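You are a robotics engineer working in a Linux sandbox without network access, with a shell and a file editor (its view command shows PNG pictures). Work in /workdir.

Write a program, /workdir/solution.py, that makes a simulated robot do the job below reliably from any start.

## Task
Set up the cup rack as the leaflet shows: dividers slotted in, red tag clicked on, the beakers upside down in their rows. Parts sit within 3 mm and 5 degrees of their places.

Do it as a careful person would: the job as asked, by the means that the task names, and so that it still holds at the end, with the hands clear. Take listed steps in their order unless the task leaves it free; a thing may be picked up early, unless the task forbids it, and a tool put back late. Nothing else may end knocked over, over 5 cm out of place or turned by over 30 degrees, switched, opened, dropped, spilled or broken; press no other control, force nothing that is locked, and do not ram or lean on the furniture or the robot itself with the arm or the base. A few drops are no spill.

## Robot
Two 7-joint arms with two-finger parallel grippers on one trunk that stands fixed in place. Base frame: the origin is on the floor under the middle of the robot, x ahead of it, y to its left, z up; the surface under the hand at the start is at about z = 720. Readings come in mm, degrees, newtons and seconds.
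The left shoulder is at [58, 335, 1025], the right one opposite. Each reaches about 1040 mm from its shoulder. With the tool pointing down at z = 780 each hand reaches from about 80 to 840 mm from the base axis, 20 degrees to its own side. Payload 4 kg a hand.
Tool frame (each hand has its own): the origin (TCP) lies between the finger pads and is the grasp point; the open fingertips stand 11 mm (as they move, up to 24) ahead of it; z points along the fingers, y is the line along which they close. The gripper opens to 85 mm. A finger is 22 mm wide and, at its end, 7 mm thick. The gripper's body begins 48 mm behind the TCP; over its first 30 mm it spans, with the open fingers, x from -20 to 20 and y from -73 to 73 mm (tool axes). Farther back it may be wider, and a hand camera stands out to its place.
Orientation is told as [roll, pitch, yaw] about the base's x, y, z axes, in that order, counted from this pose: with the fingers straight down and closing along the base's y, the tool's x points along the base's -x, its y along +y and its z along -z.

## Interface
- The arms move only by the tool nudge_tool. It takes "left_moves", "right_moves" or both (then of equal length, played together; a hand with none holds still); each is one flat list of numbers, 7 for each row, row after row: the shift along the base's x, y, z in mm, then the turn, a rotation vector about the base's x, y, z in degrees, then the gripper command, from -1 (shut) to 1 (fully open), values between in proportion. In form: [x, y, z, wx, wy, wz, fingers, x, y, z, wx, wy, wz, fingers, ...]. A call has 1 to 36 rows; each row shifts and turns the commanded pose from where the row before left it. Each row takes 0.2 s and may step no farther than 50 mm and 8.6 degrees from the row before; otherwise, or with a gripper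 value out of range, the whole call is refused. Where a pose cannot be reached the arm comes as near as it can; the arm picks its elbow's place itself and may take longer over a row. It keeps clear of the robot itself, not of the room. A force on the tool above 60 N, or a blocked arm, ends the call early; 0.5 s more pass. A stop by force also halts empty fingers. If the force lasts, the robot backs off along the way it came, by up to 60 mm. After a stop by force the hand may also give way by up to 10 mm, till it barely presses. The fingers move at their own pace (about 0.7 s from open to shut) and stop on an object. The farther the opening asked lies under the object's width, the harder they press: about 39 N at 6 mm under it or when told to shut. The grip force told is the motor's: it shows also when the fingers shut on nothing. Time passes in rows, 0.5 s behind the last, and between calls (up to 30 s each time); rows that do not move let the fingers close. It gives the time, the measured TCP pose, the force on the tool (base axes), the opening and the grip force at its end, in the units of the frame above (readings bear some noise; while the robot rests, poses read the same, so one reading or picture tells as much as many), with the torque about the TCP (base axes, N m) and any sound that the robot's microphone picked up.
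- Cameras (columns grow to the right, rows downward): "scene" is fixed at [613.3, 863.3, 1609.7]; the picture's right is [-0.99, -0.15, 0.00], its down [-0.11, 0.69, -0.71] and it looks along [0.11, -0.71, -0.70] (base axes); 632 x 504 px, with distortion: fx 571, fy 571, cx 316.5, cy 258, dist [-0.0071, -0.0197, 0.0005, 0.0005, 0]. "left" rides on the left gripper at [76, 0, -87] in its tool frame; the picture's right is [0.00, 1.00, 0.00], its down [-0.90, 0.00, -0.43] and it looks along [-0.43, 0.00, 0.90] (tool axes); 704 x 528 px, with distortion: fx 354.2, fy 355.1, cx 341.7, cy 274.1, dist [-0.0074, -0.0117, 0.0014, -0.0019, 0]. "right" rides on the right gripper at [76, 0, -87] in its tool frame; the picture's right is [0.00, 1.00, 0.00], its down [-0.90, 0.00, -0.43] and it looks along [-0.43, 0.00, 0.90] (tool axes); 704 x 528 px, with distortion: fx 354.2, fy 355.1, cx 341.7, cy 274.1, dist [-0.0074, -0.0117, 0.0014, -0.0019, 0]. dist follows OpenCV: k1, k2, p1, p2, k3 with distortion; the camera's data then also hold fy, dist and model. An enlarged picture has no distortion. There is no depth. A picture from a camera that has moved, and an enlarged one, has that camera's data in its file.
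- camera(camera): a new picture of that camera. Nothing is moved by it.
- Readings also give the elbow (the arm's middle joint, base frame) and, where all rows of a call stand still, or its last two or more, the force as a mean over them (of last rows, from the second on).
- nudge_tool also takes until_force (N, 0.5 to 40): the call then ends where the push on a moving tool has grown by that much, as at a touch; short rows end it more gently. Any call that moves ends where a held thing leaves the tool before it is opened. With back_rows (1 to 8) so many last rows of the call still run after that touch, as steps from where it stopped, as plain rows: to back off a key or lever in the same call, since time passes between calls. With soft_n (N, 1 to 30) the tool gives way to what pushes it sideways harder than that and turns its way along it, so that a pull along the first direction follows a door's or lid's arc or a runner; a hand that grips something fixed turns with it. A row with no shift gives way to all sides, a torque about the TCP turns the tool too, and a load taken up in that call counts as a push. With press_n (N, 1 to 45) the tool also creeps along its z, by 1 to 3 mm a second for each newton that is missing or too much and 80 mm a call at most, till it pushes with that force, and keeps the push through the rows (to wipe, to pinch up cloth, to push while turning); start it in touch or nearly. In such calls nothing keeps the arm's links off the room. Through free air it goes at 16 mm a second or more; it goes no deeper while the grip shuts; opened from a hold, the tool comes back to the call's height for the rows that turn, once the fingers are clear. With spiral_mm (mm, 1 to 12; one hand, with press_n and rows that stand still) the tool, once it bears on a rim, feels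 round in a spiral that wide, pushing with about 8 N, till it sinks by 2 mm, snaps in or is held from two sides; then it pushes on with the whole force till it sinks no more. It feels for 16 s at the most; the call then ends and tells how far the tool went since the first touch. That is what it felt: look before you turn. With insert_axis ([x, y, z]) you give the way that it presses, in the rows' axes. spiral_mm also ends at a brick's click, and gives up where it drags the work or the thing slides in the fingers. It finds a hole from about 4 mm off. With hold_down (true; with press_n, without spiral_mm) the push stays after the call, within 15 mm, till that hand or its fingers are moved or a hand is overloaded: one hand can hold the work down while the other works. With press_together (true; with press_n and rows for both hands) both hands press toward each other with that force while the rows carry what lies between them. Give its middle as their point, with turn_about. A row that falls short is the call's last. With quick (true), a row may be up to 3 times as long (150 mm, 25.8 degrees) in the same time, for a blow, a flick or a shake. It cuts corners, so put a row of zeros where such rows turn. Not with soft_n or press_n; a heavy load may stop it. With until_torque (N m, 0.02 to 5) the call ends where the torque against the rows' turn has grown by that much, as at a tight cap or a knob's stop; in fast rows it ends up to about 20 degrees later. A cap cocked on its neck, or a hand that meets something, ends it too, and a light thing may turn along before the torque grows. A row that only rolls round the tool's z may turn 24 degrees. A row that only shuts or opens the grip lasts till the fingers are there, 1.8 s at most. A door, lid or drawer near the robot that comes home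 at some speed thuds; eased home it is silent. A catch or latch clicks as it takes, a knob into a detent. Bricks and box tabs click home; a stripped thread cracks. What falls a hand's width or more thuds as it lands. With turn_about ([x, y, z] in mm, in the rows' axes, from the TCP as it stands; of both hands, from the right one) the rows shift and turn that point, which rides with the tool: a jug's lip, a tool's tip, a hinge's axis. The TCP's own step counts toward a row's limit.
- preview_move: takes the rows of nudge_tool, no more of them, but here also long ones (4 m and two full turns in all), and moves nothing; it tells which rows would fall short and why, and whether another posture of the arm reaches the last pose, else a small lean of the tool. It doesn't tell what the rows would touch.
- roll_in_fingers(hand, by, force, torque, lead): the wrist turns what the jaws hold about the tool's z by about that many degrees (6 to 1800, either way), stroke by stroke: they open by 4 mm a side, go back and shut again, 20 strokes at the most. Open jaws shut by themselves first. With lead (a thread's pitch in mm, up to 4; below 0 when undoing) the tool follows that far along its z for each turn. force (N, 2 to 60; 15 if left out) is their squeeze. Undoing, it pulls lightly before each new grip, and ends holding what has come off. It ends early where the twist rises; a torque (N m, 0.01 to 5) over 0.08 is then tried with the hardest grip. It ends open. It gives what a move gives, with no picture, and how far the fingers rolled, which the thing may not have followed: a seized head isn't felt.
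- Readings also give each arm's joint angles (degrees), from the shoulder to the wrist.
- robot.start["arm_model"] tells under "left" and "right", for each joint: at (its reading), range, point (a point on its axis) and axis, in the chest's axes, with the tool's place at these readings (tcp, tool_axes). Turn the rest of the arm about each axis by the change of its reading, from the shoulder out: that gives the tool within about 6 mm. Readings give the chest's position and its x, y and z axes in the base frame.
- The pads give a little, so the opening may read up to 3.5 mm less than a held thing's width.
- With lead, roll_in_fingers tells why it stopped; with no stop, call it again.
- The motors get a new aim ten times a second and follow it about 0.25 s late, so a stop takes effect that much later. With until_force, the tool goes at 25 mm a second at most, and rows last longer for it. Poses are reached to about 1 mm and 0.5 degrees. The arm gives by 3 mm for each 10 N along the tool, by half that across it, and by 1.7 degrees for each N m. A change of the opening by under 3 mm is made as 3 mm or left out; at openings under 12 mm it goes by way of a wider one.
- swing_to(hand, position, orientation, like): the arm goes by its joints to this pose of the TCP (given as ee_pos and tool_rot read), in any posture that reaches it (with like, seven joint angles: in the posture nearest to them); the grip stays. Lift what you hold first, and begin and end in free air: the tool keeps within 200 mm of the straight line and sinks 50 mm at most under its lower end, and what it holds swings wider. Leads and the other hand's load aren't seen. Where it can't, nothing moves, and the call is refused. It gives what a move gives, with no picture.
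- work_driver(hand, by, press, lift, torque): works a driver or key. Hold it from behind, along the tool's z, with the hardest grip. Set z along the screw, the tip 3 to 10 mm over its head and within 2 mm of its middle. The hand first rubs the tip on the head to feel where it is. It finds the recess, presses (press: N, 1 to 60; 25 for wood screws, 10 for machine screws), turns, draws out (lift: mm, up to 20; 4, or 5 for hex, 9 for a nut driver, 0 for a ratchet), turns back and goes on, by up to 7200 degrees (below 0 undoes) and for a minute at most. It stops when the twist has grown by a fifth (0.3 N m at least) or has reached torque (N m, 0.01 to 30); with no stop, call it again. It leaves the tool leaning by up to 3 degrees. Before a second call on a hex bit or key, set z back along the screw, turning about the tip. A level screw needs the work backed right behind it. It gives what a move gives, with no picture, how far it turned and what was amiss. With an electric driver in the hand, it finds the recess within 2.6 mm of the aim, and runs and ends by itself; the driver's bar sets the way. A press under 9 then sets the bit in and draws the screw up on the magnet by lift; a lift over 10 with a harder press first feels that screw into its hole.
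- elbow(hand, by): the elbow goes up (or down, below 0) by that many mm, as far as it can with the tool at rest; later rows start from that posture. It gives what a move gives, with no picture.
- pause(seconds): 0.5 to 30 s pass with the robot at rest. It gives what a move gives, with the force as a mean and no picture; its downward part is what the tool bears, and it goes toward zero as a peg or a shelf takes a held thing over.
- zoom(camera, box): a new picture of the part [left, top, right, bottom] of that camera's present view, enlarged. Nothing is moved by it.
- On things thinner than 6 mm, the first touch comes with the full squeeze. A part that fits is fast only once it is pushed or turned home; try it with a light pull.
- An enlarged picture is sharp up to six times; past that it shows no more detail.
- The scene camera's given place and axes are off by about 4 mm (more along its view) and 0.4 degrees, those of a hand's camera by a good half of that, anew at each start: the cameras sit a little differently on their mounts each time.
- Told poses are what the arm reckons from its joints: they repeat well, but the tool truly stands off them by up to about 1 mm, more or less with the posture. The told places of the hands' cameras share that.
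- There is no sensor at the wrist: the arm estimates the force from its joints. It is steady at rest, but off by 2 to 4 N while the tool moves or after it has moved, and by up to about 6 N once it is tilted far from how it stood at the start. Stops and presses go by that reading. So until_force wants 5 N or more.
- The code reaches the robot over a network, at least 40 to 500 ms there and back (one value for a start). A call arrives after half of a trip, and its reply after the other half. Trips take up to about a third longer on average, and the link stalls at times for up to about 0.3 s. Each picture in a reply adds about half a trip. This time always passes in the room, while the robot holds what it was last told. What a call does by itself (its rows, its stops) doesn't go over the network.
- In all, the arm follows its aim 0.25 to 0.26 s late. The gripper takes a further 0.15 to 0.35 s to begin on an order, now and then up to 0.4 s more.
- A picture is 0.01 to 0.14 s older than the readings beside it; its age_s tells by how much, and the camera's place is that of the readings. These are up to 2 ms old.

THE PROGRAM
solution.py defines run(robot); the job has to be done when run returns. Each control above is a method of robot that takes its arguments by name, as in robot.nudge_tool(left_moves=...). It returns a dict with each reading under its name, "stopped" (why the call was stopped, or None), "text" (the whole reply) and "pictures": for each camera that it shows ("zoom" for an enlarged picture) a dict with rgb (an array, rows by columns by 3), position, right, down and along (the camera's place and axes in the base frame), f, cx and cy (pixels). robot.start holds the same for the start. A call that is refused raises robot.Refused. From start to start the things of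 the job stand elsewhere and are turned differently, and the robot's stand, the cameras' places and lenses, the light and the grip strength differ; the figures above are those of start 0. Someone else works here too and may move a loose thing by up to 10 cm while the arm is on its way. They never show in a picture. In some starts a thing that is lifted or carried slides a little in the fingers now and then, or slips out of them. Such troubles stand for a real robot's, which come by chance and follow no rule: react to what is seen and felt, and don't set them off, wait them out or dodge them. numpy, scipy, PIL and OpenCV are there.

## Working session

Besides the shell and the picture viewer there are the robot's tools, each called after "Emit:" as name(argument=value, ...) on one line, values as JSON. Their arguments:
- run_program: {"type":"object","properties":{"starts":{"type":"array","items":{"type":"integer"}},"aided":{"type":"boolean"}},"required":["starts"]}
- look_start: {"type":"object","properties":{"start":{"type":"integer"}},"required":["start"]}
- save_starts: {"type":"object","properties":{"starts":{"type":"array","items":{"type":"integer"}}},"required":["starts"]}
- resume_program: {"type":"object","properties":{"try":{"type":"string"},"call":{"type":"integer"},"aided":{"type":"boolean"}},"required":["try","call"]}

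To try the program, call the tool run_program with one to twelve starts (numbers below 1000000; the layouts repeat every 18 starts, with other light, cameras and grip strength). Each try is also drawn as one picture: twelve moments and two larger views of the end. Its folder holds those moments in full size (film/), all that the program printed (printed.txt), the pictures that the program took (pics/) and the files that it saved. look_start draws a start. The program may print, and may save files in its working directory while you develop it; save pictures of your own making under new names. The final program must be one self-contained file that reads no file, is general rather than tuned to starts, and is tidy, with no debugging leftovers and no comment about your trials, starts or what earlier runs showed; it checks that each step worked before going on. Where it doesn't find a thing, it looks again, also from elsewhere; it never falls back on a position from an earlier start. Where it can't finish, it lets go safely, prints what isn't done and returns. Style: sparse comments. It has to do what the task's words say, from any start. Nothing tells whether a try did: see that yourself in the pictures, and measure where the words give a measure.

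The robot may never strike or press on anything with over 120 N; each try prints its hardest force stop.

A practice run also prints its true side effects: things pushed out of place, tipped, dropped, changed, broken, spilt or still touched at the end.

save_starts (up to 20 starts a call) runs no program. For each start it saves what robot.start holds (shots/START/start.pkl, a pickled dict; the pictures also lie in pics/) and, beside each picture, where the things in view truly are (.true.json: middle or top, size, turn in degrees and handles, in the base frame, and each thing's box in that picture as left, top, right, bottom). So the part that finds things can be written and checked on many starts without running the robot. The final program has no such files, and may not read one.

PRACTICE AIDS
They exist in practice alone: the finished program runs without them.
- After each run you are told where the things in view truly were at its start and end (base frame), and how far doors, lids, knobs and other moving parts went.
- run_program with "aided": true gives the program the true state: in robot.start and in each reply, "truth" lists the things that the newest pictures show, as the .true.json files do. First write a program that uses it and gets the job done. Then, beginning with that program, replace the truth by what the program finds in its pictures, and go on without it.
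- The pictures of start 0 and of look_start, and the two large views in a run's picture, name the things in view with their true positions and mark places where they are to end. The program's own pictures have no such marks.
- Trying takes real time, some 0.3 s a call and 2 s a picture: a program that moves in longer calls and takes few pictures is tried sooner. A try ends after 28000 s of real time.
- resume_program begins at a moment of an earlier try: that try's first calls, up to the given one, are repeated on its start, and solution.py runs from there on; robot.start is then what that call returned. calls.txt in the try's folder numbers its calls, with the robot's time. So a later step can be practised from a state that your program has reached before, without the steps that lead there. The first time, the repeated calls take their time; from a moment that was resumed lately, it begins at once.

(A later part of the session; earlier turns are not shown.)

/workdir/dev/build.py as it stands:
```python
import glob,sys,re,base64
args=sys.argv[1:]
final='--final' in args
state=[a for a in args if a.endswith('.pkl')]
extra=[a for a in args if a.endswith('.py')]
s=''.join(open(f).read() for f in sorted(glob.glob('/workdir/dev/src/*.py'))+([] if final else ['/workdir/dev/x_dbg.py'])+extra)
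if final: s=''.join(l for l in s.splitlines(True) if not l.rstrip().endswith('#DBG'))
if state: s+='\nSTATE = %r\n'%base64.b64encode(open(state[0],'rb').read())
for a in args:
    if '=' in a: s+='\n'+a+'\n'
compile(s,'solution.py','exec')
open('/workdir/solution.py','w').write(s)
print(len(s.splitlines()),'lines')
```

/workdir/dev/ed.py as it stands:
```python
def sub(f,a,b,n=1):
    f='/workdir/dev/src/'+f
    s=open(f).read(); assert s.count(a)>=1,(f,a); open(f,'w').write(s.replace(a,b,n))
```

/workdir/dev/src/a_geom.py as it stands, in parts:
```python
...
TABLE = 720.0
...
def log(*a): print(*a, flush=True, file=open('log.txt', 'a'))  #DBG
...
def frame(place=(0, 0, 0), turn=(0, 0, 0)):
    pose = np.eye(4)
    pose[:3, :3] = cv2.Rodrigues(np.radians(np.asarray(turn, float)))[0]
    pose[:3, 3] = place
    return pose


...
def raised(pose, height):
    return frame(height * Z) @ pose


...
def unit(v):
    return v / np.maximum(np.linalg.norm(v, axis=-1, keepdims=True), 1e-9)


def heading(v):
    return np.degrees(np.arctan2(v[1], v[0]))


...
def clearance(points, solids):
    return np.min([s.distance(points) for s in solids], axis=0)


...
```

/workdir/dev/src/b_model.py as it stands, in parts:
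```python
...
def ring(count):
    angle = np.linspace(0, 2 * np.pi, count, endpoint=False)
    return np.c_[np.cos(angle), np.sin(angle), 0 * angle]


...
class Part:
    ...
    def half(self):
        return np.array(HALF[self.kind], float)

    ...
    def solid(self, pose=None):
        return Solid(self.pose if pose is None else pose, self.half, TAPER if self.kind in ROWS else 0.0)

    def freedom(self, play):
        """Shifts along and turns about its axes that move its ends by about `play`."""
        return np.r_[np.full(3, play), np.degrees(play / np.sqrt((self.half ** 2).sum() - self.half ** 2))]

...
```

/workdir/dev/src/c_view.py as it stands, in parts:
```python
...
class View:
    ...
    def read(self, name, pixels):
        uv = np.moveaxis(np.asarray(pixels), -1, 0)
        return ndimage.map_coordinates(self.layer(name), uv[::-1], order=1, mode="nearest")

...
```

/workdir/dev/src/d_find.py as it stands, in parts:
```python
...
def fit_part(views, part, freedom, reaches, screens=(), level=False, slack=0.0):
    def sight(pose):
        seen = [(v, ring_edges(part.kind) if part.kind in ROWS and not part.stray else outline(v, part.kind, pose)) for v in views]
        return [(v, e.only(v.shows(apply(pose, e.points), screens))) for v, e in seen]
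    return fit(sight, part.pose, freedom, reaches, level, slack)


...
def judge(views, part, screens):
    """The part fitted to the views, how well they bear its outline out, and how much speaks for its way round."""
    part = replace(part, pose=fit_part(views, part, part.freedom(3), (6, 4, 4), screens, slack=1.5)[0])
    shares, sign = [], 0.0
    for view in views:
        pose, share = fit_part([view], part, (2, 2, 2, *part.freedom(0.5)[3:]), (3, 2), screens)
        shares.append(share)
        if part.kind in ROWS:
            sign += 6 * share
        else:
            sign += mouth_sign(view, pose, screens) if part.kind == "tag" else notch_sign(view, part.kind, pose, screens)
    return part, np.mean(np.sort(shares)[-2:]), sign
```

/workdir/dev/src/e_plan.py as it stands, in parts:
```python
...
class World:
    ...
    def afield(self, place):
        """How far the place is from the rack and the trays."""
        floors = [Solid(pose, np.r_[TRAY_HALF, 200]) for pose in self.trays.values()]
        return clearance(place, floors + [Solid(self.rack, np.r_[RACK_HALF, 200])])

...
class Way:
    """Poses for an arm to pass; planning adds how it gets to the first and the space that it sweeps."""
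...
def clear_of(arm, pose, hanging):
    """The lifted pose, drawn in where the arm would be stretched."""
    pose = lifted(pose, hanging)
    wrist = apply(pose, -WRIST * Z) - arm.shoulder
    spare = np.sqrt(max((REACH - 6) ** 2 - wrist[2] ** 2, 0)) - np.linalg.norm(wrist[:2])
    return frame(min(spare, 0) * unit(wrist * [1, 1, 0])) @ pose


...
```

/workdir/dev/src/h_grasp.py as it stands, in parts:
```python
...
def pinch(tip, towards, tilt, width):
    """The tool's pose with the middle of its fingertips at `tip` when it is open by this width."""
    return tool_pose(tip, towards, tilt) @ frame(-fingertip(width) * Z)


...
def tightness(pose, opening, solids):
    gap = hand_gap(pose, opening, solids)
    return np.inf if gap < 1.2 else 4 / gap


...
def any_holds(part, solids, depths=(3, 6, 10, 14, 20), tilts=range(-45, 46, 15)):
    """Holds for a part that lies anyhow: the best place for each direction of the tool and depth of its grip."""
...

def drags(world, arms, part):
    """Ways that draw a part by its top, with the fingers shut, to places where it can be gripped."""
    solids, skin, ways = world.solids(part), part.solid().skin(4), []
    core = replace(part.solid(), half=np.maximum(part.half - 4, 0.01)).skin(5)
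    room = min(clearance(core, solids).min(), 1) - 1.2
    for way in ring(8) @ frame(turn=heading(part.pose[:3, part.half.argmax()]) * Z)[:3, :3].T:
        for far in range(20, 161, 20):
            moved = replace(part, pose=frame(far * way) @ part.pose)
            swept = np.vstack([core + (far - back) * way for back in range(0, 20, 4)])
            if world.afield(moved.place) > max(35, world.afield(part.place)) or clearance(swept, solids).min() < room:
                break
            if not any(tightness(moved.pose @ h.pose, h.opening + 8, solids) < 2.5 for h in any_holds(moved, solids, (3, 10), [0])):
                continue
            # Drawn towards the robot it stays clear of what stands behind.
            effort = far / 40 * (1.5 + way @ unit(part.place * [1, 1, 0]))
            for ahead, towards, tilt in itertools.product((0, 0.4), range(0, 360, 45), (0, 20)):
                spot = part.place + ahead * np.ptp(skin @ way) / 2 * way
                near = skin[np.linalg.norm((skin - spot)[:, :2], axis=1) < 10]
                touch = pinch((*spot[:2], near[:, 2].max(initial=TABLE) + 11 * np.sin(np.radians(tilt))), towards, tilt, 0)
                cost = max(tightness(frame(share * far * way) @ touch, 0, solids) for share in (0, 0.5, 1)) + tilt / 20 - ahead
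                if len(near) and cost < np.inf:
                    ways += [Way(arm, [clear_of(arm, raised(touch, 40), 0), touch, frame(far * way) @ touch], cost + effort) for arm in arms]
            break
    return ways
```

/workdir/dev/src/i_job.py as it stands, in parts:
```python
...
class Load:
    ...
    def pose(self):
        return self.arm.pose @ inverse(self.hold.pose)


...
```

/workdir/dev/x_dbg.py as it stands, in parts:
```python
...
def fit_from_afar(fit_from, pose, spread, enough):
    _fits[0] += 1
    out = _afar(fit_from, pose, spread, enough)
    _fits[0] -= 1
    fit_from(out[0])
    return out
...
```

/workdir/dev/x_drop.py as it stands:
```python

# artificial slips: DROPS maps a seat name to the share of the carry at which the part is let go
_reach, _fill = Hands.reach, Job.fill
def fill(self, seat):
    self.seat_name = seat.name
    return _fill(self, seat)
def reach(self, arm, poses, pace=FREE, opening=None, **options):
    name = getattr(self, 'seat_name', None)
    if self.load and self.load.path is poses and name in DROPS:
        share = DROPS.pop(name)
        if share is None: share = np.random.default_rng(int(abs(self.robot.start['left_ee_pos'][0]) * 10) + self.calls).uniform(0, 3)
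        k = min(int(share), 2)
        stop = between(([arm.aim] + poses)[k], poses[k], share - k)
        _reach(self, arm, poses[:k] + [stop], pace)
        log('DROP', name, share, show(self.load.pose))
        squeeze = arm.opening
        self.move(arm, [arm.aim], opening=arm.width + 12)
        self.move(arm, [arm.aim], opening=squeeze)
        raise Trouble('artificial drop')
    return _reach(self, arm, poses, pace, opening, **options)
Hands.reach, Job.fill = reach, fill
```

View /workdir/runs/023_start21/film.png

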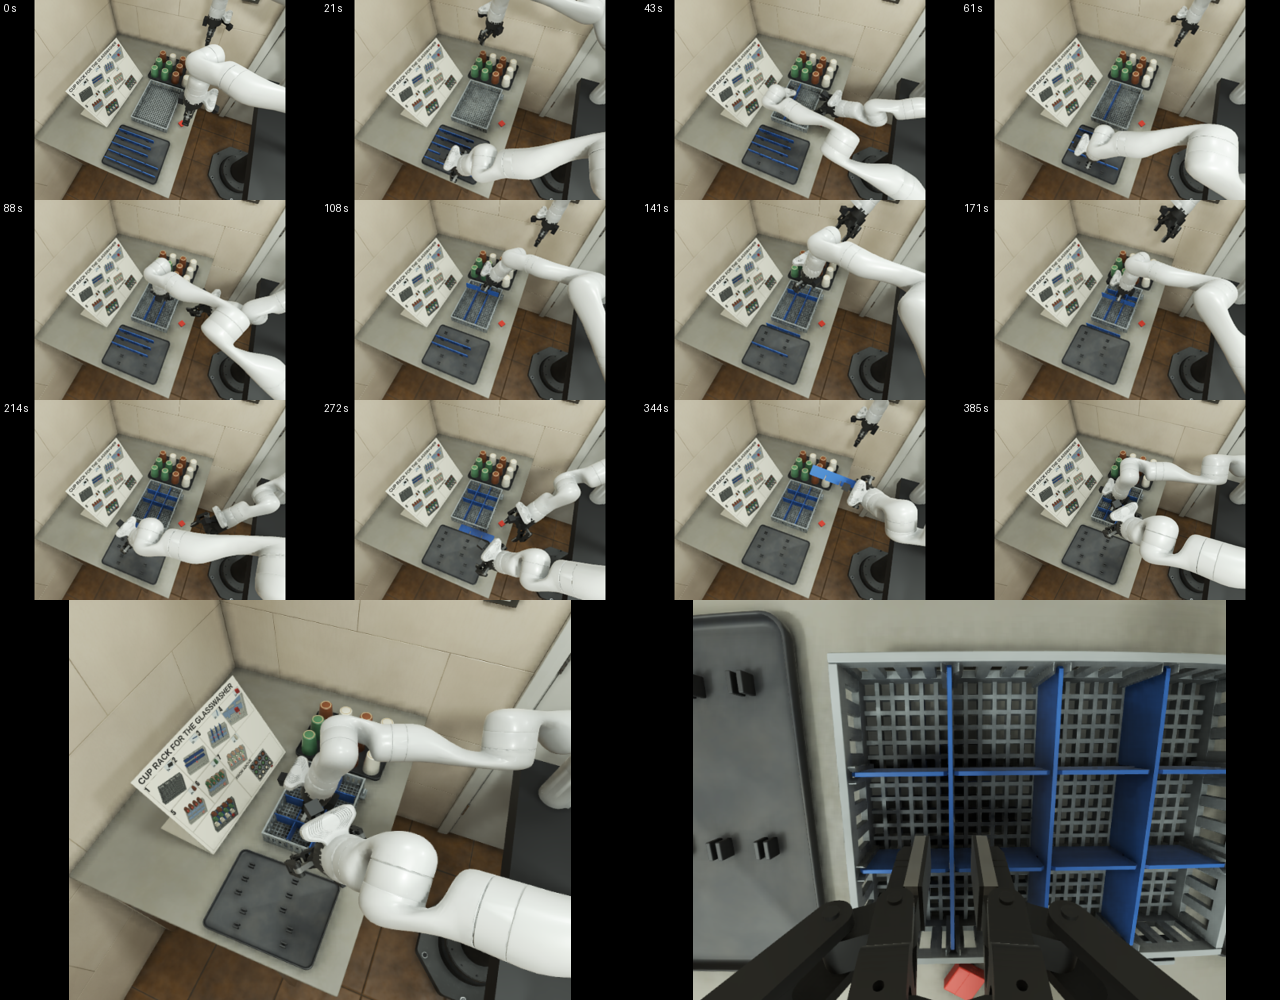

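```bash
cd /workdir && cat > /tmp/e.py <<'EOF'
exec(open('dev/ed.py').read())
sub('d_find.py','''    part = replace(part, pose=fit_part(views, part, part.freedom(3), (6, 4, 4), screens, slack=1.5)[0])
    shares, sign = [], 0.0
''','''    def fit_from(pose):
        return fit_part(views, replace(part, pose=pose), part.freedom(4), (8, 5, 4, 3), screens, slack=1.5)

    part, shares, sign = replace(part, pose=fit_from_afar(fit_from, part.pose, part.freedom(10), 0.88)[0]), [], 0.0
''')
s=open('dev/src/h_grasp.py').read()
a=s.index('def drags(')
s=s[:a]+'''def slides(world, part):
    """For each direction, the shift along the ground after which a part can well be gripped."""
    solids, core = world.solids(part), replace(part.solid(), half=np.maximum(part.half - 4, 0.01)).skin(5)
    room = min(clearance(core, solids).min(), 1) - 1.2
    for way in ring(8) @ frame(turn=heading(part.pose[:3, part.half.argmax()]) * Z)[:3, :3].T:
        shifts = []
        for far in range(20, 181, 20):
            moved = replace(part, pose=frame(far * way) @ part.pose)
            swept = np.vstack([core + (far - back) * way for back in range(0, 20, 4)])
            if len(shifts) == 2 or world.afield(moved.place) > max(35, world.afield(part.place)) or clearance(swept, solids).min() < room:
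                break
            if any(tightness(moved.pose @ h.pose, h.opening + 8, solids) < 2.5 for h in any_holds(moved, solids, (3, 10), [0])):
                shifts.append(far * way)
        yield from shifts[-1:]


def drags(world, arms, part):
    """Ways that draw a part into the open by its top, with the fingers shut."""
    solids, skin, ways = world.solids(part), part.solid().skin(4), []
    for shift in slides(world, part):
        # Drawn towards the robot it stays clear of what stands behind.
        effort = (1.5 * np.linalg.norm(shift) + shift @ unit(part.place * [1, 1, 0])) / 40
        for ahead, towards, tilt in itertools.product((0, 0.4), range(0, 360, 45), (0, 20)):
            spot = part.place + ahead * np.ptp(skin @ unit(shift)) / 2 * unit(shift)
            near = skin[np.linalg.norm((skin - spot)[:, :2], axis=1) < 10]
            touch = pinch((*spot[:2], near[:, 2].max(initial=TABLE) + 11 * np.sin(np.radians(tilt))), towards, tilt, 0)
            cost = max(tightness(frame(share * shift) @ touch, 0, solids) for share in (0, 0.5, 1)) + tilt / 20 - ahead
            if len(near) and cost < np.inf:
                ways += [Way(arm, [clear_of(arm, raised(touch, 40), 0), touch, frame(shift) @ touch], cost + effort) for arm in arms]
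    return ways
'''
open('dev/src/h_grasp.py','w').write(s)
EOF
python3 /tmp/e.py
cat > dev/rep2.py <<'EOF'
import sys,glob,re
for d in sorted(sum([glob.glob(f'/workdir/runs/{a}*') for a in sys.argv[1:]],[])):
    L=open(d+'/log.txt').read().splitlines()
    print('==',d.split('/')[-1], [l for l in L if l.startswith('  #')][-1][:14])
    n=0; on=False
    rnd=lambda s: re.sub(r'(-?\d+)\.\d+',r'\1',s).replace(', ',',').replace(' ypr ','')
    for l in L:
        if l.startswith('  #'): n=int(l[3:].split()[0])
        if l.startswith('DROP'): print(f'  #{n}',rnd(l.split(' ypr')[0])); on=True
        elif l.startswith('TROUBLE') and 'artificial' not in l: print(f'    #{n} !',l.split(': ',1)[1][:90].replace('hand did not arrive','')); on=True
        elif on and l.startswith('found'): print('     ',rnd(l.split(' mouth')[0]))
        elif on and l.startswith('drag'): print('      drag',rnd(l[l.rindex('['):]))
        elif on and l.startswith('hand over'): print('      hand over')
        elif on and l.startswith('seated'): print('      OK',l[7:].split(' [')[0]); on=False
    p=open(d+'/printed.txt').read()
    if 'Traceback' in p: print('   ',p.strip().splitlines()[-3:])
EOF
python3 dev/build.py dev/x_all.py dev/x_drop.py 'DROPS={"back long divider":None,"front long divider":None,"middle short divider":None}' 'UNTIL="middle short divider"'
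```

```text
2184 lines
```

Emit:
run_program(starts=[0,1,2,3,4,5,6,7], aided=true)

```text
start 0: the program ran to its end; ended at 2370 s after 764 calls; force stops 0; side effects: rack long1 is still touched; picture: runs/024_start0/film.png
truly, at the start (base frame, mm): 
truly, at the end (base frame, mm): cup rack middle [692.0, 52.0, 747.0], turned -107.0 degrees; long divider middle [732.0, 39.0, 749.0], turned 73.0 degrees; long divider middle [647.0, -4.0, 835.0], turned -19.0 degrees; short divider middle [816.0, -114.0, 746.0], turned 22.0 degrees; short divider middle [729.0, 316.0, 747.0], turned -178.0 degrees; short divider middle [730.0, 278.0, 747.0], turned -178.0 degrees; espresso beaker middle [616.0, -260.0, 763.0], turned 1.0 degrees; espresso beaker middle [614.0, -186.0, 763.0], turned 1.0 degrees; espresso beaker middle [763.0, -331.0, 763.0], turned 1.0 degrees; espresso beaker middle [617.0, -334.0, 763.0], turned 1.0 degrees; espresso beaker middle [835.0, -256.0, 763.0], turned 1.0 degrees; espresso beaker middle [833.0, -182.0, 763.0], turned 1.0 degrees; espresso beaker middle [762.0, -257.0, 763.0], turned 1.0 degrees; espresso beaker middle [760.0, -183.0, 763.0], turned 1.0 degrees; espresso beaker middle [689.0, -259.0, 763.0], turned 1.0 degrees; espresso beaker middle [687.0, -185.0, 763.0], turned 1.0 degrees
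back long divider: artificial drop
front long divider: artificial drop
front long divider: the fingers did not close on it
right short divider: it does not go in
right short divider: it does not go in
right short divider: it does not go in
right short divider: no arm can bring it there
right short divider: it is not to be seen in its place
right short divider: it does not go in
right short divider: the fingers did not close on it
right short divider: the rack is no longer where it was
right short divider: it is not to be seen in its place
right short divider: it does not go in
Traceback (most recent call last):
  File "solution.py", line 2153, in run
    job.complete(seat)
    ~~~~~~~~~~~~^^^^^^
  File "solution.py", line 2056, in complete
    raise Trouble(f"the {seat.name} could not be put in")
<run_path>.Trouble: the right short divider could not be put in

start 1: the program ran to its end; ended at 358 s after 172 calls; force stops 0; side effects: none; picture: runs/024_start1/film.png
truly, at the start (base frame, mm): 
truly, at the end (base frame, mm): 
back long divider: artificial drop
front long divider: artificial drop
middle short divider: artificial drop

start 2: the program ran to its end; ended at 534 s after 232 calls; force stops 0; side effects: none; picture: runs/024_start2/film.png
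truly, at the start (base frame, mm): cup rack middle [717.0, -16.0, 747.0], turned -90.0 degrees; long divider middle [715.0, 361.0, 747.0], turned -175.0 degrees; long divider middle [718.0, 323.0, 747.0], turned -175.0 degrees; short divider middle [757.0, 286.0, 747.0], turned -175.0 degrees; short divider middle [761.0, 247.0, 747.0], turned -175.0 degrees; short divider middle [764.0, 207.0, 747.0], turned -175.0 degrees; espresso beaker middle [617.0, -306.0, 763.0], turned 0.0 degrees; espresso beaker middle [617.0, -232.0, 763.0], turned 0.0 degrees; espresso beaker middle [763.0, -380.0, 763.0], turned 0.0 degrees; espresso beaker middle [617.0, -380.0, 763.0], turned 0.0 degrees; espresso beaker middle [836.0, -306.0, 763.0], turned 0.0 degrees; espresso beaker middle [836.0, -232.0, 763.0], turned 0.0 degrees; espresso beaker middle [763.0, -306.0, 763.0], turned 0.0 degrees; espresso beaker middle [763.0, -232.0, 763.0], turned 0.0 degrees; espresso beaker middle [690.0, -306.0, 763.0], turned 0.0 degrees; espresso beaker middle [690.0, -232.0, 763.0], turned 0.0 degrees
truly, at the end (base frame, mm): cup rack middle [707.0, -7.0, 747.0], turned -91.0 degrees; long divider middle [751.0, -7.0, 749.0], turned 89.0 degrees; long divider middle [682.0, -7.0, 749.0], turned 89.0 degrees; short divider middle [758.0, 287.0, 747.0], turned -175.0 degrees; short divider middle [716.0, -7.0, 749.0], turned 179.0 degrees; short divider middle [715.0, -76.0, 749.0], turned 179.0 degrees; espresso beaker middle [617.0, -306.0, 763.0], turned 0.0 degrees; espresso beaker middle [617.0, -232.0, 763.0], turned 0.0 degrees; espresso beaker middle [617.0, -380.0, 763.0], turned 0.0 degrees; espresso beaker middle [836.0, -306.0, 763.0], turned 0.0 degrees; espresso beaker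 middle [836.0, -232.0, 763.0], turned 0.0 degrees; espresso beaker middle [763.0, -306.0, 763.0], turned 0.0 degrees; espresso beaker middle [763.0, -232.0, 763.0], turned 0.0 degrees; espresso beaker middle [690.0, -306.0, 763.0], turned 0.0 degrees; espresso beaker middle [690.0, -232.0, 763.0], turned 0.0 degrees; espresso beaker middle [690.0, -380.0, 763.0], turned 0.0 degrees
back long divider: artificial drop
front long divider: artificial drop
middle short divider: artificial drop
middle short divider: it does not go in

start 3: the program ran to its end; ended at 350 s after 181 calls; force stops 0; side effects: none; picture: runs/024_start3/film.png
truly, at the start (base frame, mm): 
truly, at the end (base frame, mm): 
back long divider: artificial drop
front long divider: artificial drop
middle short divider: artificial drop

start 4: the program ran to its end; ended at 669 s after 306 calls; force stops 0; side effects: none; picture: runs/024_start4/film.png
truly, at the start (base frame, mm): 
truly, at the end (base frame, mm): 
back long divider: artificial drop
back long divider: the left hand did not arrive (stopped in row 7 (left hand): the force on the tool changed by as much as was asked; the commanded pose now lies on the row's line, as far along as the tool got)
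front long divider: artificial drop
middle short divider: artificial drop

start 5: the program ran to its end; ended at 386 s after 185 calls; force stops 0; side effects: none; picture: runs/024_start5/film.png
truly, at the start (base frame, mm): 
truly, at the end (base frame, mm): 
back long divider: artificial drop
front long divider: artificial drop
middle short divider: artificial drop

start 6: the program ran to its end; ended at 505 s after 218 calls; force stops 0; side effects: none; picture: runs/024_start6/film.png
truly, at the start (base frame, mm): 
truly, at the end (base frame, mm): 
back long divider: artificial drop
front long divider: artificial drop
middle short divider: artificial drop

start 7: the program ran to its end; ended at 664 s after 263 calls; force stops 0; side effects: none; picture: runs/024_start7/film.png
truly, at the start (base frame, mm): 
truly, at the end (base frame, mm): 
back long divider: artificial drop
front long divider: artificial drop
front long divider: no arm can bring it there
middle short divider: artificial drop
```

```bash
cd /workdir && python3 dev/rep2.py 024_ | cut -c1-170
```

```text
== 024_start0   #761 2369.8 
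  #15 DROP back long divider 2 [744,201,806]
      OK back long divider
  #57 DROP front long divider 1 [714,344,806]
      found long [717,342,743][177,-0,-35] stray
      hand over
    #88 ! the fingers did not close on it
      found long [560,-41,721][108,0,-90] stray
      found short [699,384,741][-1,-0,89] stray
      found short [730,276,745][-178,0,0] 
      hand over
      OK front long divider
    #198 ! it does not go in
      found short [747,-41,793][-0,0,-0] stray
      found short [730,278,745][1,-0,-0] 
    #256 ! it does not go in
      found short [705,-39,779][-7,6,-3] stray
      found short [729,277,745][-178,0,0] 
    #313 ! it does not go in
      found short [700,-30,774][171,-9,179] stray
      found short [729,277,745][-178,0,0] 
      hand over
      hand over
      hand over
    #388 ! no arm can bring it there
      found short [617,-37,769][46,12,103] stray
      found short [692,8,731][-95,-1,89] stray
      hand over
      hand over
      OK right short divider
    #457 ! it is not to be seen in its place
      found short [691,8,728][-94,-0,90] stray
      found short [735,-38,777][-8,-13,-0] stray
      hand over
    #522 ! it does not go in
      found short [767,-42,773][-175,3,90] stray
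      found short [696,-48,769][-175,4,-90] stray
      hand over
      hand over
      hand over
    #584 ! the fingers did not close on it
      found short [667,98,761][75,-11,-89] stray
      found short [684,106,760][78,-10,-90] stray
      hand over
    #637 ! the rack is no longer where it was
      found short [659,42,747][-104,10,-89] stray
      found short [689,-27,773][-13,-12,177] stray
      hand over
      OK right short divider
    #695 ! it is not to be seen in its place
      found short [753,-43,786][-14,-13,-179] stray
      found short [817,-117,749][-159,-6,28] stray
      hand over
    #761 ! it does not go in
    ['  File "solution.py", line 2056, in complete', '    raise Trouble(f"the {seat.name} could not be put in")', '<run_path>.Trouble: the right short divider could not b
== 024_start1   #170 356.4 m
  #17 DROP back long divider 2 [737,206,806]
      found long [716,413,746][179,0,-0] 
      OK back long divider
  #65 DROP front long divider 2 [688,100,807]
      found long [661,98,757][-73,11,93] stray
      hand over
      OK front long divider
  #143 DROP middle short divider 0 [762,295,774]
      OK middle short divider
== 024_start2   #230 532.9 m
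  #15 DROP back long divider 0 [712,359,762]
      OK back long divider
  #57 DROP front long divider 2 [702,116,807]
      OK front long divider
  #118 DROP middle short divider 2 [728,9,806]
      found short [724,9,767][179,-0,-179] stray
      hand over
    #183 ! it does not go in
      found short [716,-6,774][-1,-10,-179] stray
      hand over
      OK middle short divider
== 024_start3   #178 348.9 m
  #15 DROP back long divider 0 [724,368,786]
      OK back long divider
  #52 DROP front long divider 2 [703,78,806]
      OK front long divider
  #116 DROP middle short divider 0 [762,254,804]
      found short [762,233,741][4,-0,88] stray
      hand over
      hand over
      OK middle short divider
== 024_start4   #303 667.5 m
  #15 DROP back long divider 1 [742,307,806]
      found long [732,300,769][-18,-0,90] stray
      found short [761,330,745][-0,0,-0] 
      found short [761,249,745][-0,-0,0] 
    #85 ! the left  (stopped in row 7 (left hand): the force on the tool changed 
      found long [732,301,768][-18,0,89] stray
      found short [762,250,745][-0,0,0] 
      found short [761,329,745][-0,0,0] 
      found short [762,288,745][179,0,-0] 
      hand over
      hand over
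      OK back long divider
  #199 DROP front long divider 0 [725,370,780]
      found long [724,388,741][178,-0,91] stray
      hand over
      OK front long divider
  #276 DROP middle short divider 0 [761,291,792]
      OK middle short divider
== 024_start5   #183 384.8 m
  #15 DROP back long divider 2 [753,70,806]
      OK back long divider
  #55 DROP front long divider 1 [705,186,806]
      found long [717,208,770][144,1,92] stray
      found short [750,254,745][-0,0,-0] 
      found short [750,213,745][179,-0,-0] 
      hand over
      OK front long divider
  #156 DROP middle short divider 0 [751,253,761]
      OK middle short divider
== 024_start6   #216 504.0 m
  #15 DROP back long divider 1 [736,247,806]
      found long [725,234,768][152,-0,-89] stray
      found short [765,278,746][-179,0,0] 
      found short [765,199,746][-179,0,0] 
      found short [765,239,746][-179,-0,-0] 
      hand over
      OK back long divider
  #92 DROP front long divider 2 [713,141,806]
      found long [713,166,737][-1,0,-90] stray
      hand over
      OK front long divider
  #170 DROP middle short divider 1 [757,195,806]
      found short [763,216,740][-179,0,93] stray
      hand over
      OK middle short divider
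== 024_start7   #261 662.8 m
  #18 DROP back long divider 2 [673,-389,807]
      found long [641,-381,761][-103,12,97] stray
      hand over
      hand over
      OK back long divider
  #87 DROP front long divider 1 [781,-238,808]
      found long [781,-237,768][-66,-0,89] stray
      found short [785,-289,745][134,0,-0] 
      found short [814,-262,745][-45,0,-0] 
      hand over
      hand over
      hand over
    #165 ! no arm can bring it there
      found long [569,-345,764][-108,12,68] stray
      OK front long divider
  #228 DROP middle short divider 0 [784,-290,767]
      OK middle short divider
```

```bash
cd /workdir && sed -n '/DROP front long/,/TROUBLE right short/p' runs/024_start0/log.txt | sed 's/ q \[.*\]//' | grep -v "^  #.*\(w 85\)" | cut -c1-190 | sed -n '1,200p' | grep -n "" | sed -n '/TROUBLE front long divider: the fingers/,/seated front/p'
```

```text
32:TROUBLE front long divider: the fingers did not close on it
33:CHECKPOINT 88
34:  #89 192.0 move left 1 rows to [ 541.4   79.6 1053.9] off [0.3 0.8 0.5] 0.19 w 20.8 F [-0.9 -0.2 -0.5]   heard: thud
35:  #90 193.2 move left 3 rows to [ 527.    84.7 1079.7] off [-0.   0.5  0.1] 0.14 w 20.8 F [-0.1 -0.7 -0.7]   
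36:  #91 194.0 move left 1 rows to [ 527.    84.7 1089.7] off [-0.   1.1  0.3] 0.19 w 20.8 F [-0.2 -1.2 -1.4]   
37:  #92 198.4 move left 17 rows to [480.6 488.8 980. ] off [-0.2  0.7 -0.9] 0.42 w 20.8 F [ 0.1 -0.9 -0.1]   
38:rack [726.75, 32.64, 718.98] ypr [-90.18, -0.12, 0.04]
39:  divider shares [np.float64(0.56), np.float64(1.0)]
40:noted [('short', 729, 317, 747)]
41:  study long [553.19, -2.53, 780.02] ypr [-65.65, -22.77, 135.22] vote 0.71 eye [ 643.1 -131.4 1019.6]
42:  study long [560.45, -40.18, 727.88] ypr [-71.94, 1.6, 106.81] vote 0.56 eye [ 552.   139.  1022.9]
43:     [560.09, -42.43, 719.64] ypr [-71.44, 0.6, 90.49] [(np.float64(0.85), np.float64(20.6)), (np.float64(0.85), np.float64(7.3))]
44:  study long [559.9, -42.27, 722.11] ypr [108.53, -0.05, 90.24] vote 0.58 eye [ 301.4 -184.9 1025.5]
45:     [560.35, -41.71, 719.17] ypr [108.69, 0.12, -88.39] [(np.float64(0.85), np.float64(28.9)), (np.float64(0.85), np.float64(10.1))]
46:found long [560.35, -41.71, 721.5] ypr [108.69, 0.0, -90.0] stray mouth 18.693311070306645
47:  study short [703.5, 385.24, 798.09] ypr [178.75, 0.17, 50.09] vote 2.09 eye [ 743.9  389.9 1011.3]
48:  study short [695.15, 384.53, 737.84] ypr [178.46, 1.89, -93.54] vote 1.59 eye [ 521.6  275.8 1008.8]
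49:     [695.32, 383.44, 743.8] ypr [178.66, 0.16, 94.26] [(np.float64(0.62), np.float64(0.3)), (np.float64(0.62), np.float64(0.2))]
50:  study short [697.46, 384.66, 739.88] ypr [178.77, 0.48, -91.77] vote 1.52 eye [ 692.1  111.4 1011.6]
51:     [697.02, 383.64, 743.03] ypr [178.68, 0.4, 92.73] [(np.float64(0.64), np.float64(0.4)), (np.float64(0.64), np.float64(0.3))]
52:  study short [702.4, 384.02, 740.54] ypr [-1.4, -0.29, -90.51] vote 1.56 eye [ 774.1  520.9 1011.7]
53:     [699.7, 384.26, 741.24] ypr [-1.33, -0.14, 89.44] [(np.float64(0.64), np.float64(0.4)), (np.float64(0.87), np.float64(0.3))]
54:found short [699.7, 384.26, 741.24] ypr [-1.33, -0.14, 89.44] stray mouth 88.66641439789363
55:  study short [729.99, 282.61, 759.95] ypr [-177.48, 1.86, 6.74] vote 0.43 eye [ 770.3  385.4 1012.7]
56:  study short [729.77, 277.34, 744.59] ypr [-178.47, 0.17, -175.0] vote 0.68 eye [ 657.5  155.6 1008.9]
57:     [730.11, 276.94, 745.9] ypr [-178.49, 0.06, 4.41] [(np.float64(0.93), np.float64(4.4)), (np.float64(0.93), np.float64(0.1))]
58:found short [730.11, 276.94, 745.86] ypr [-178.49, 0.0, 0.0]  mouth -87.6762577639841
59:  #117 318.2 move right 10 rows to [546.3  -0.2 845. ] off [-1.2 -1.5  1. ] 0.51 w 55.2 F [-0.2  2.7  4.6]   
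60:take long right cost 9.0 [560.35, -41.71, 721.5] ypr [108.69, 0.0, -90.0] -> [560.5, -42.14, 721.34] ypr [108.68, 0.0, -90.0] share 0.84 hold [43.83, -21.17, 0.0] ypr [-0.0, 0.0, -90.0] 42.0
61:  #119 319.4 move right 2 rows to [546.5  -0.6 772.5] off [-0.7 -0.9  0.7] 0.54 w 55.2 F [-0.7  0.9  2.9]   
62:  #120 322.2 move right 7 rows to [546.5  -0.6 741.3] off [-1.3 -2.3  0.8] 0.52 w 55.2 F [-0.8  3.3  3.1] {'until_force': 8}  
63:  #121 323.4 move right 1 rows to [546.5  -0.6 741.3] off [-1.3 -2.3  1.1] 0.52 w 42.0 F [-0.7  3.3  3.2]   
64:  gripped at 323.4
65:  #122 326.2 move right 11 rows to [546.5  -0.6 792.5] off [-0.9 -2.   1.6] 0.52 w 42.0 F [0.5 1.6 1.2] {'until_force': 25}  
66:  #123 328.8 move right 10 rows to [ 546.3   -0.2 1006.7] off [-0.7 -2.2  1.6] 0.52 w 42.0 F [-0.2  0.1  0.8]   
67:hand over [560.7, 13.06, 1014.54] ypr [-9.34, -16.87, -40.83] [-6.34, 0.0, 30.67] ypr [0.0, -15.0, 180.0]
68:  #125 337.7 move right 20 rows to [ 593.7   -7.2 1041.3] off [-0.2 -3.3  0.4] 0.21 w 42.0 F [-0.3  1.4  2.7]   
69:  in the air [0.69, 0.53, 0.06] ypr [-0.22, 0.03, -0.11] 0.7387862796833773
70:  #129 345.3 move left 4 rows to [ 536.6   63.6 1063.1] off [ 1.1 -0.2 -1.5] 0.43 w 31.9 F [0.6 0.5 0.6] {'until_force': 8}  
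71:  #130 347.9 move left 10 rows to [ 552.6   31.2 1034.4] off [ 1.5  0.7 -2.4] 0.41 w 31.9 F [-0.1 -0.8 -1. ] {'until_force': 8}  
72:  #131 349.3 move left 1 rows to [ 552.6   31.2 1034.4] off [ 1.3 -0.3 -1.5] 0.24 w 2.7 F [-1.2 -2.3  1.4]   
73:  #132 350.6 move right 1 rows to [ 593.7   -7.2 1041.3] off [ 0.3 -3.4  0.5] 0.25 w 64.9 F [2.2 0.5 1.6]   
74:  #133 352.4 move right 6 rows to [ 574.6  -50.  1078.8] off [-0.3 -2.7 -0.1] 0.25 w 64.9 F [1.7 1.2 4.4]   
75:  #134 353.4 move right 2 rows to [ 555.5  -92.8 1116.2] off [-0.6 -3.2  0.4] 0.25 w 64.9 F [ 1.6 -0.1  2. ]   
76:  #135 356.6 move right 8 rows to [ 508.3 -335.1  980. ] off [-0.9 -1.7 -0.6] 0.22 w 64.9 F [ 0.6 -0.1 -0.3]   
77:  #136 361.3 move left 20 rows to [693.4  38.1 860.1] off [ 2.   1.5 -2.1] 0.42 w 2.7 F [-0.5 -0.2  0.8]   
78:  side view (array([527.5,  41.1, 899.8]), np.float64(4.2)) now False 11.7
79:  #137 365.7 move right 13 rows to [527.5  41.1 899.8] off [-0.7 -3.7  1. ] 0.24 w 84.8 F [2.  2.2 3.3]   
80:  #138 366.6 move right 1 rows to [527.5  41.1 899.8] off [ 0.1 -0.6 -0.6] 0.31 w 84.8 F [0.2 1.7 3.8]   
81:  rack [726.62, 33.81, 718.93] ypr [-90.23, -0.15, 0.11] share 0.86
82:  rack [726.49, 32.1, 719.16] ypr [-90.17, 0.03, -0.05] share 0.82
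83:  held [-1.31, 1.44, 0.47] ypr [-0.18, -0.22, 0.3] share 0.65 views 2
84:  #141 372.1 move left 3 rows to [692.1  37.8 827.4] off [ 2.4  0.8 -1.9] 0.47 w 2.7 F [-0.1  0.  -0.9]   
85:  #142 372.9 move left 1 rows to [690.3  37.3 827.4] off [ 2.3  1.3 -2.1] 0.47 w 2.7 F [ 0.   0.3 -1.4]   
86:  #143 376.0 move left 11 rows to [690.3  37.3 773.4] off [2.4 1.7 3.3] 0.75 w 2.7 F [1.  0.9 2.1] {'until_force': 8} stopped in row 11 (left hand): the force on the tool changed by as much 
87:  height 1.306206886400787
88:  #144 377.1 move left 2 rows to [692.7  39.  767.4] off [0.5 0.1 8.9] 0.16 w 2.7 F [-2.9  2.6 12.7] {'until_force': 18}  
89:  #145 378.1 move left 2 rows to [692.7  39.  774.8] off [0.5 0.  1.5] 0.16 w 2.7 F [0.8 0.9 3.6]   
90:  #146 379.3 move left 1 rows to [692.7  39.  774.8] off [-0.6 -0.3 -0.6] 0.41 w 19.9 F [ 0.1  0.1 -0.2]   
91:  #147 380.5 move left 3 rows to [693.1  39.1 804.8] off [-0.4 -0.8 -0.8] 0.41 w 19.9 F [ 0.6 -1.   0.2]   
92:  #148 382.1 move left 1 rows to [693.1  39.1 848. ] off [-0.7 -0.2 -1.5] 0.41 w 19.9 F [ 0.7 -1.2  0.3]   
93:  rack [726.66, 33.81, 719.08] ypr [-90.21, -0.16, 0.13] share 0.82
94:  rack [726.24, 32.16, 719.42] ypr [-90.31, -0.08, -0.12] share 0.89
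95:seated front long divider [-0.1, 0.94, 0.24] ypr [-0.28, -0.05, 0.55] share 0.63
```

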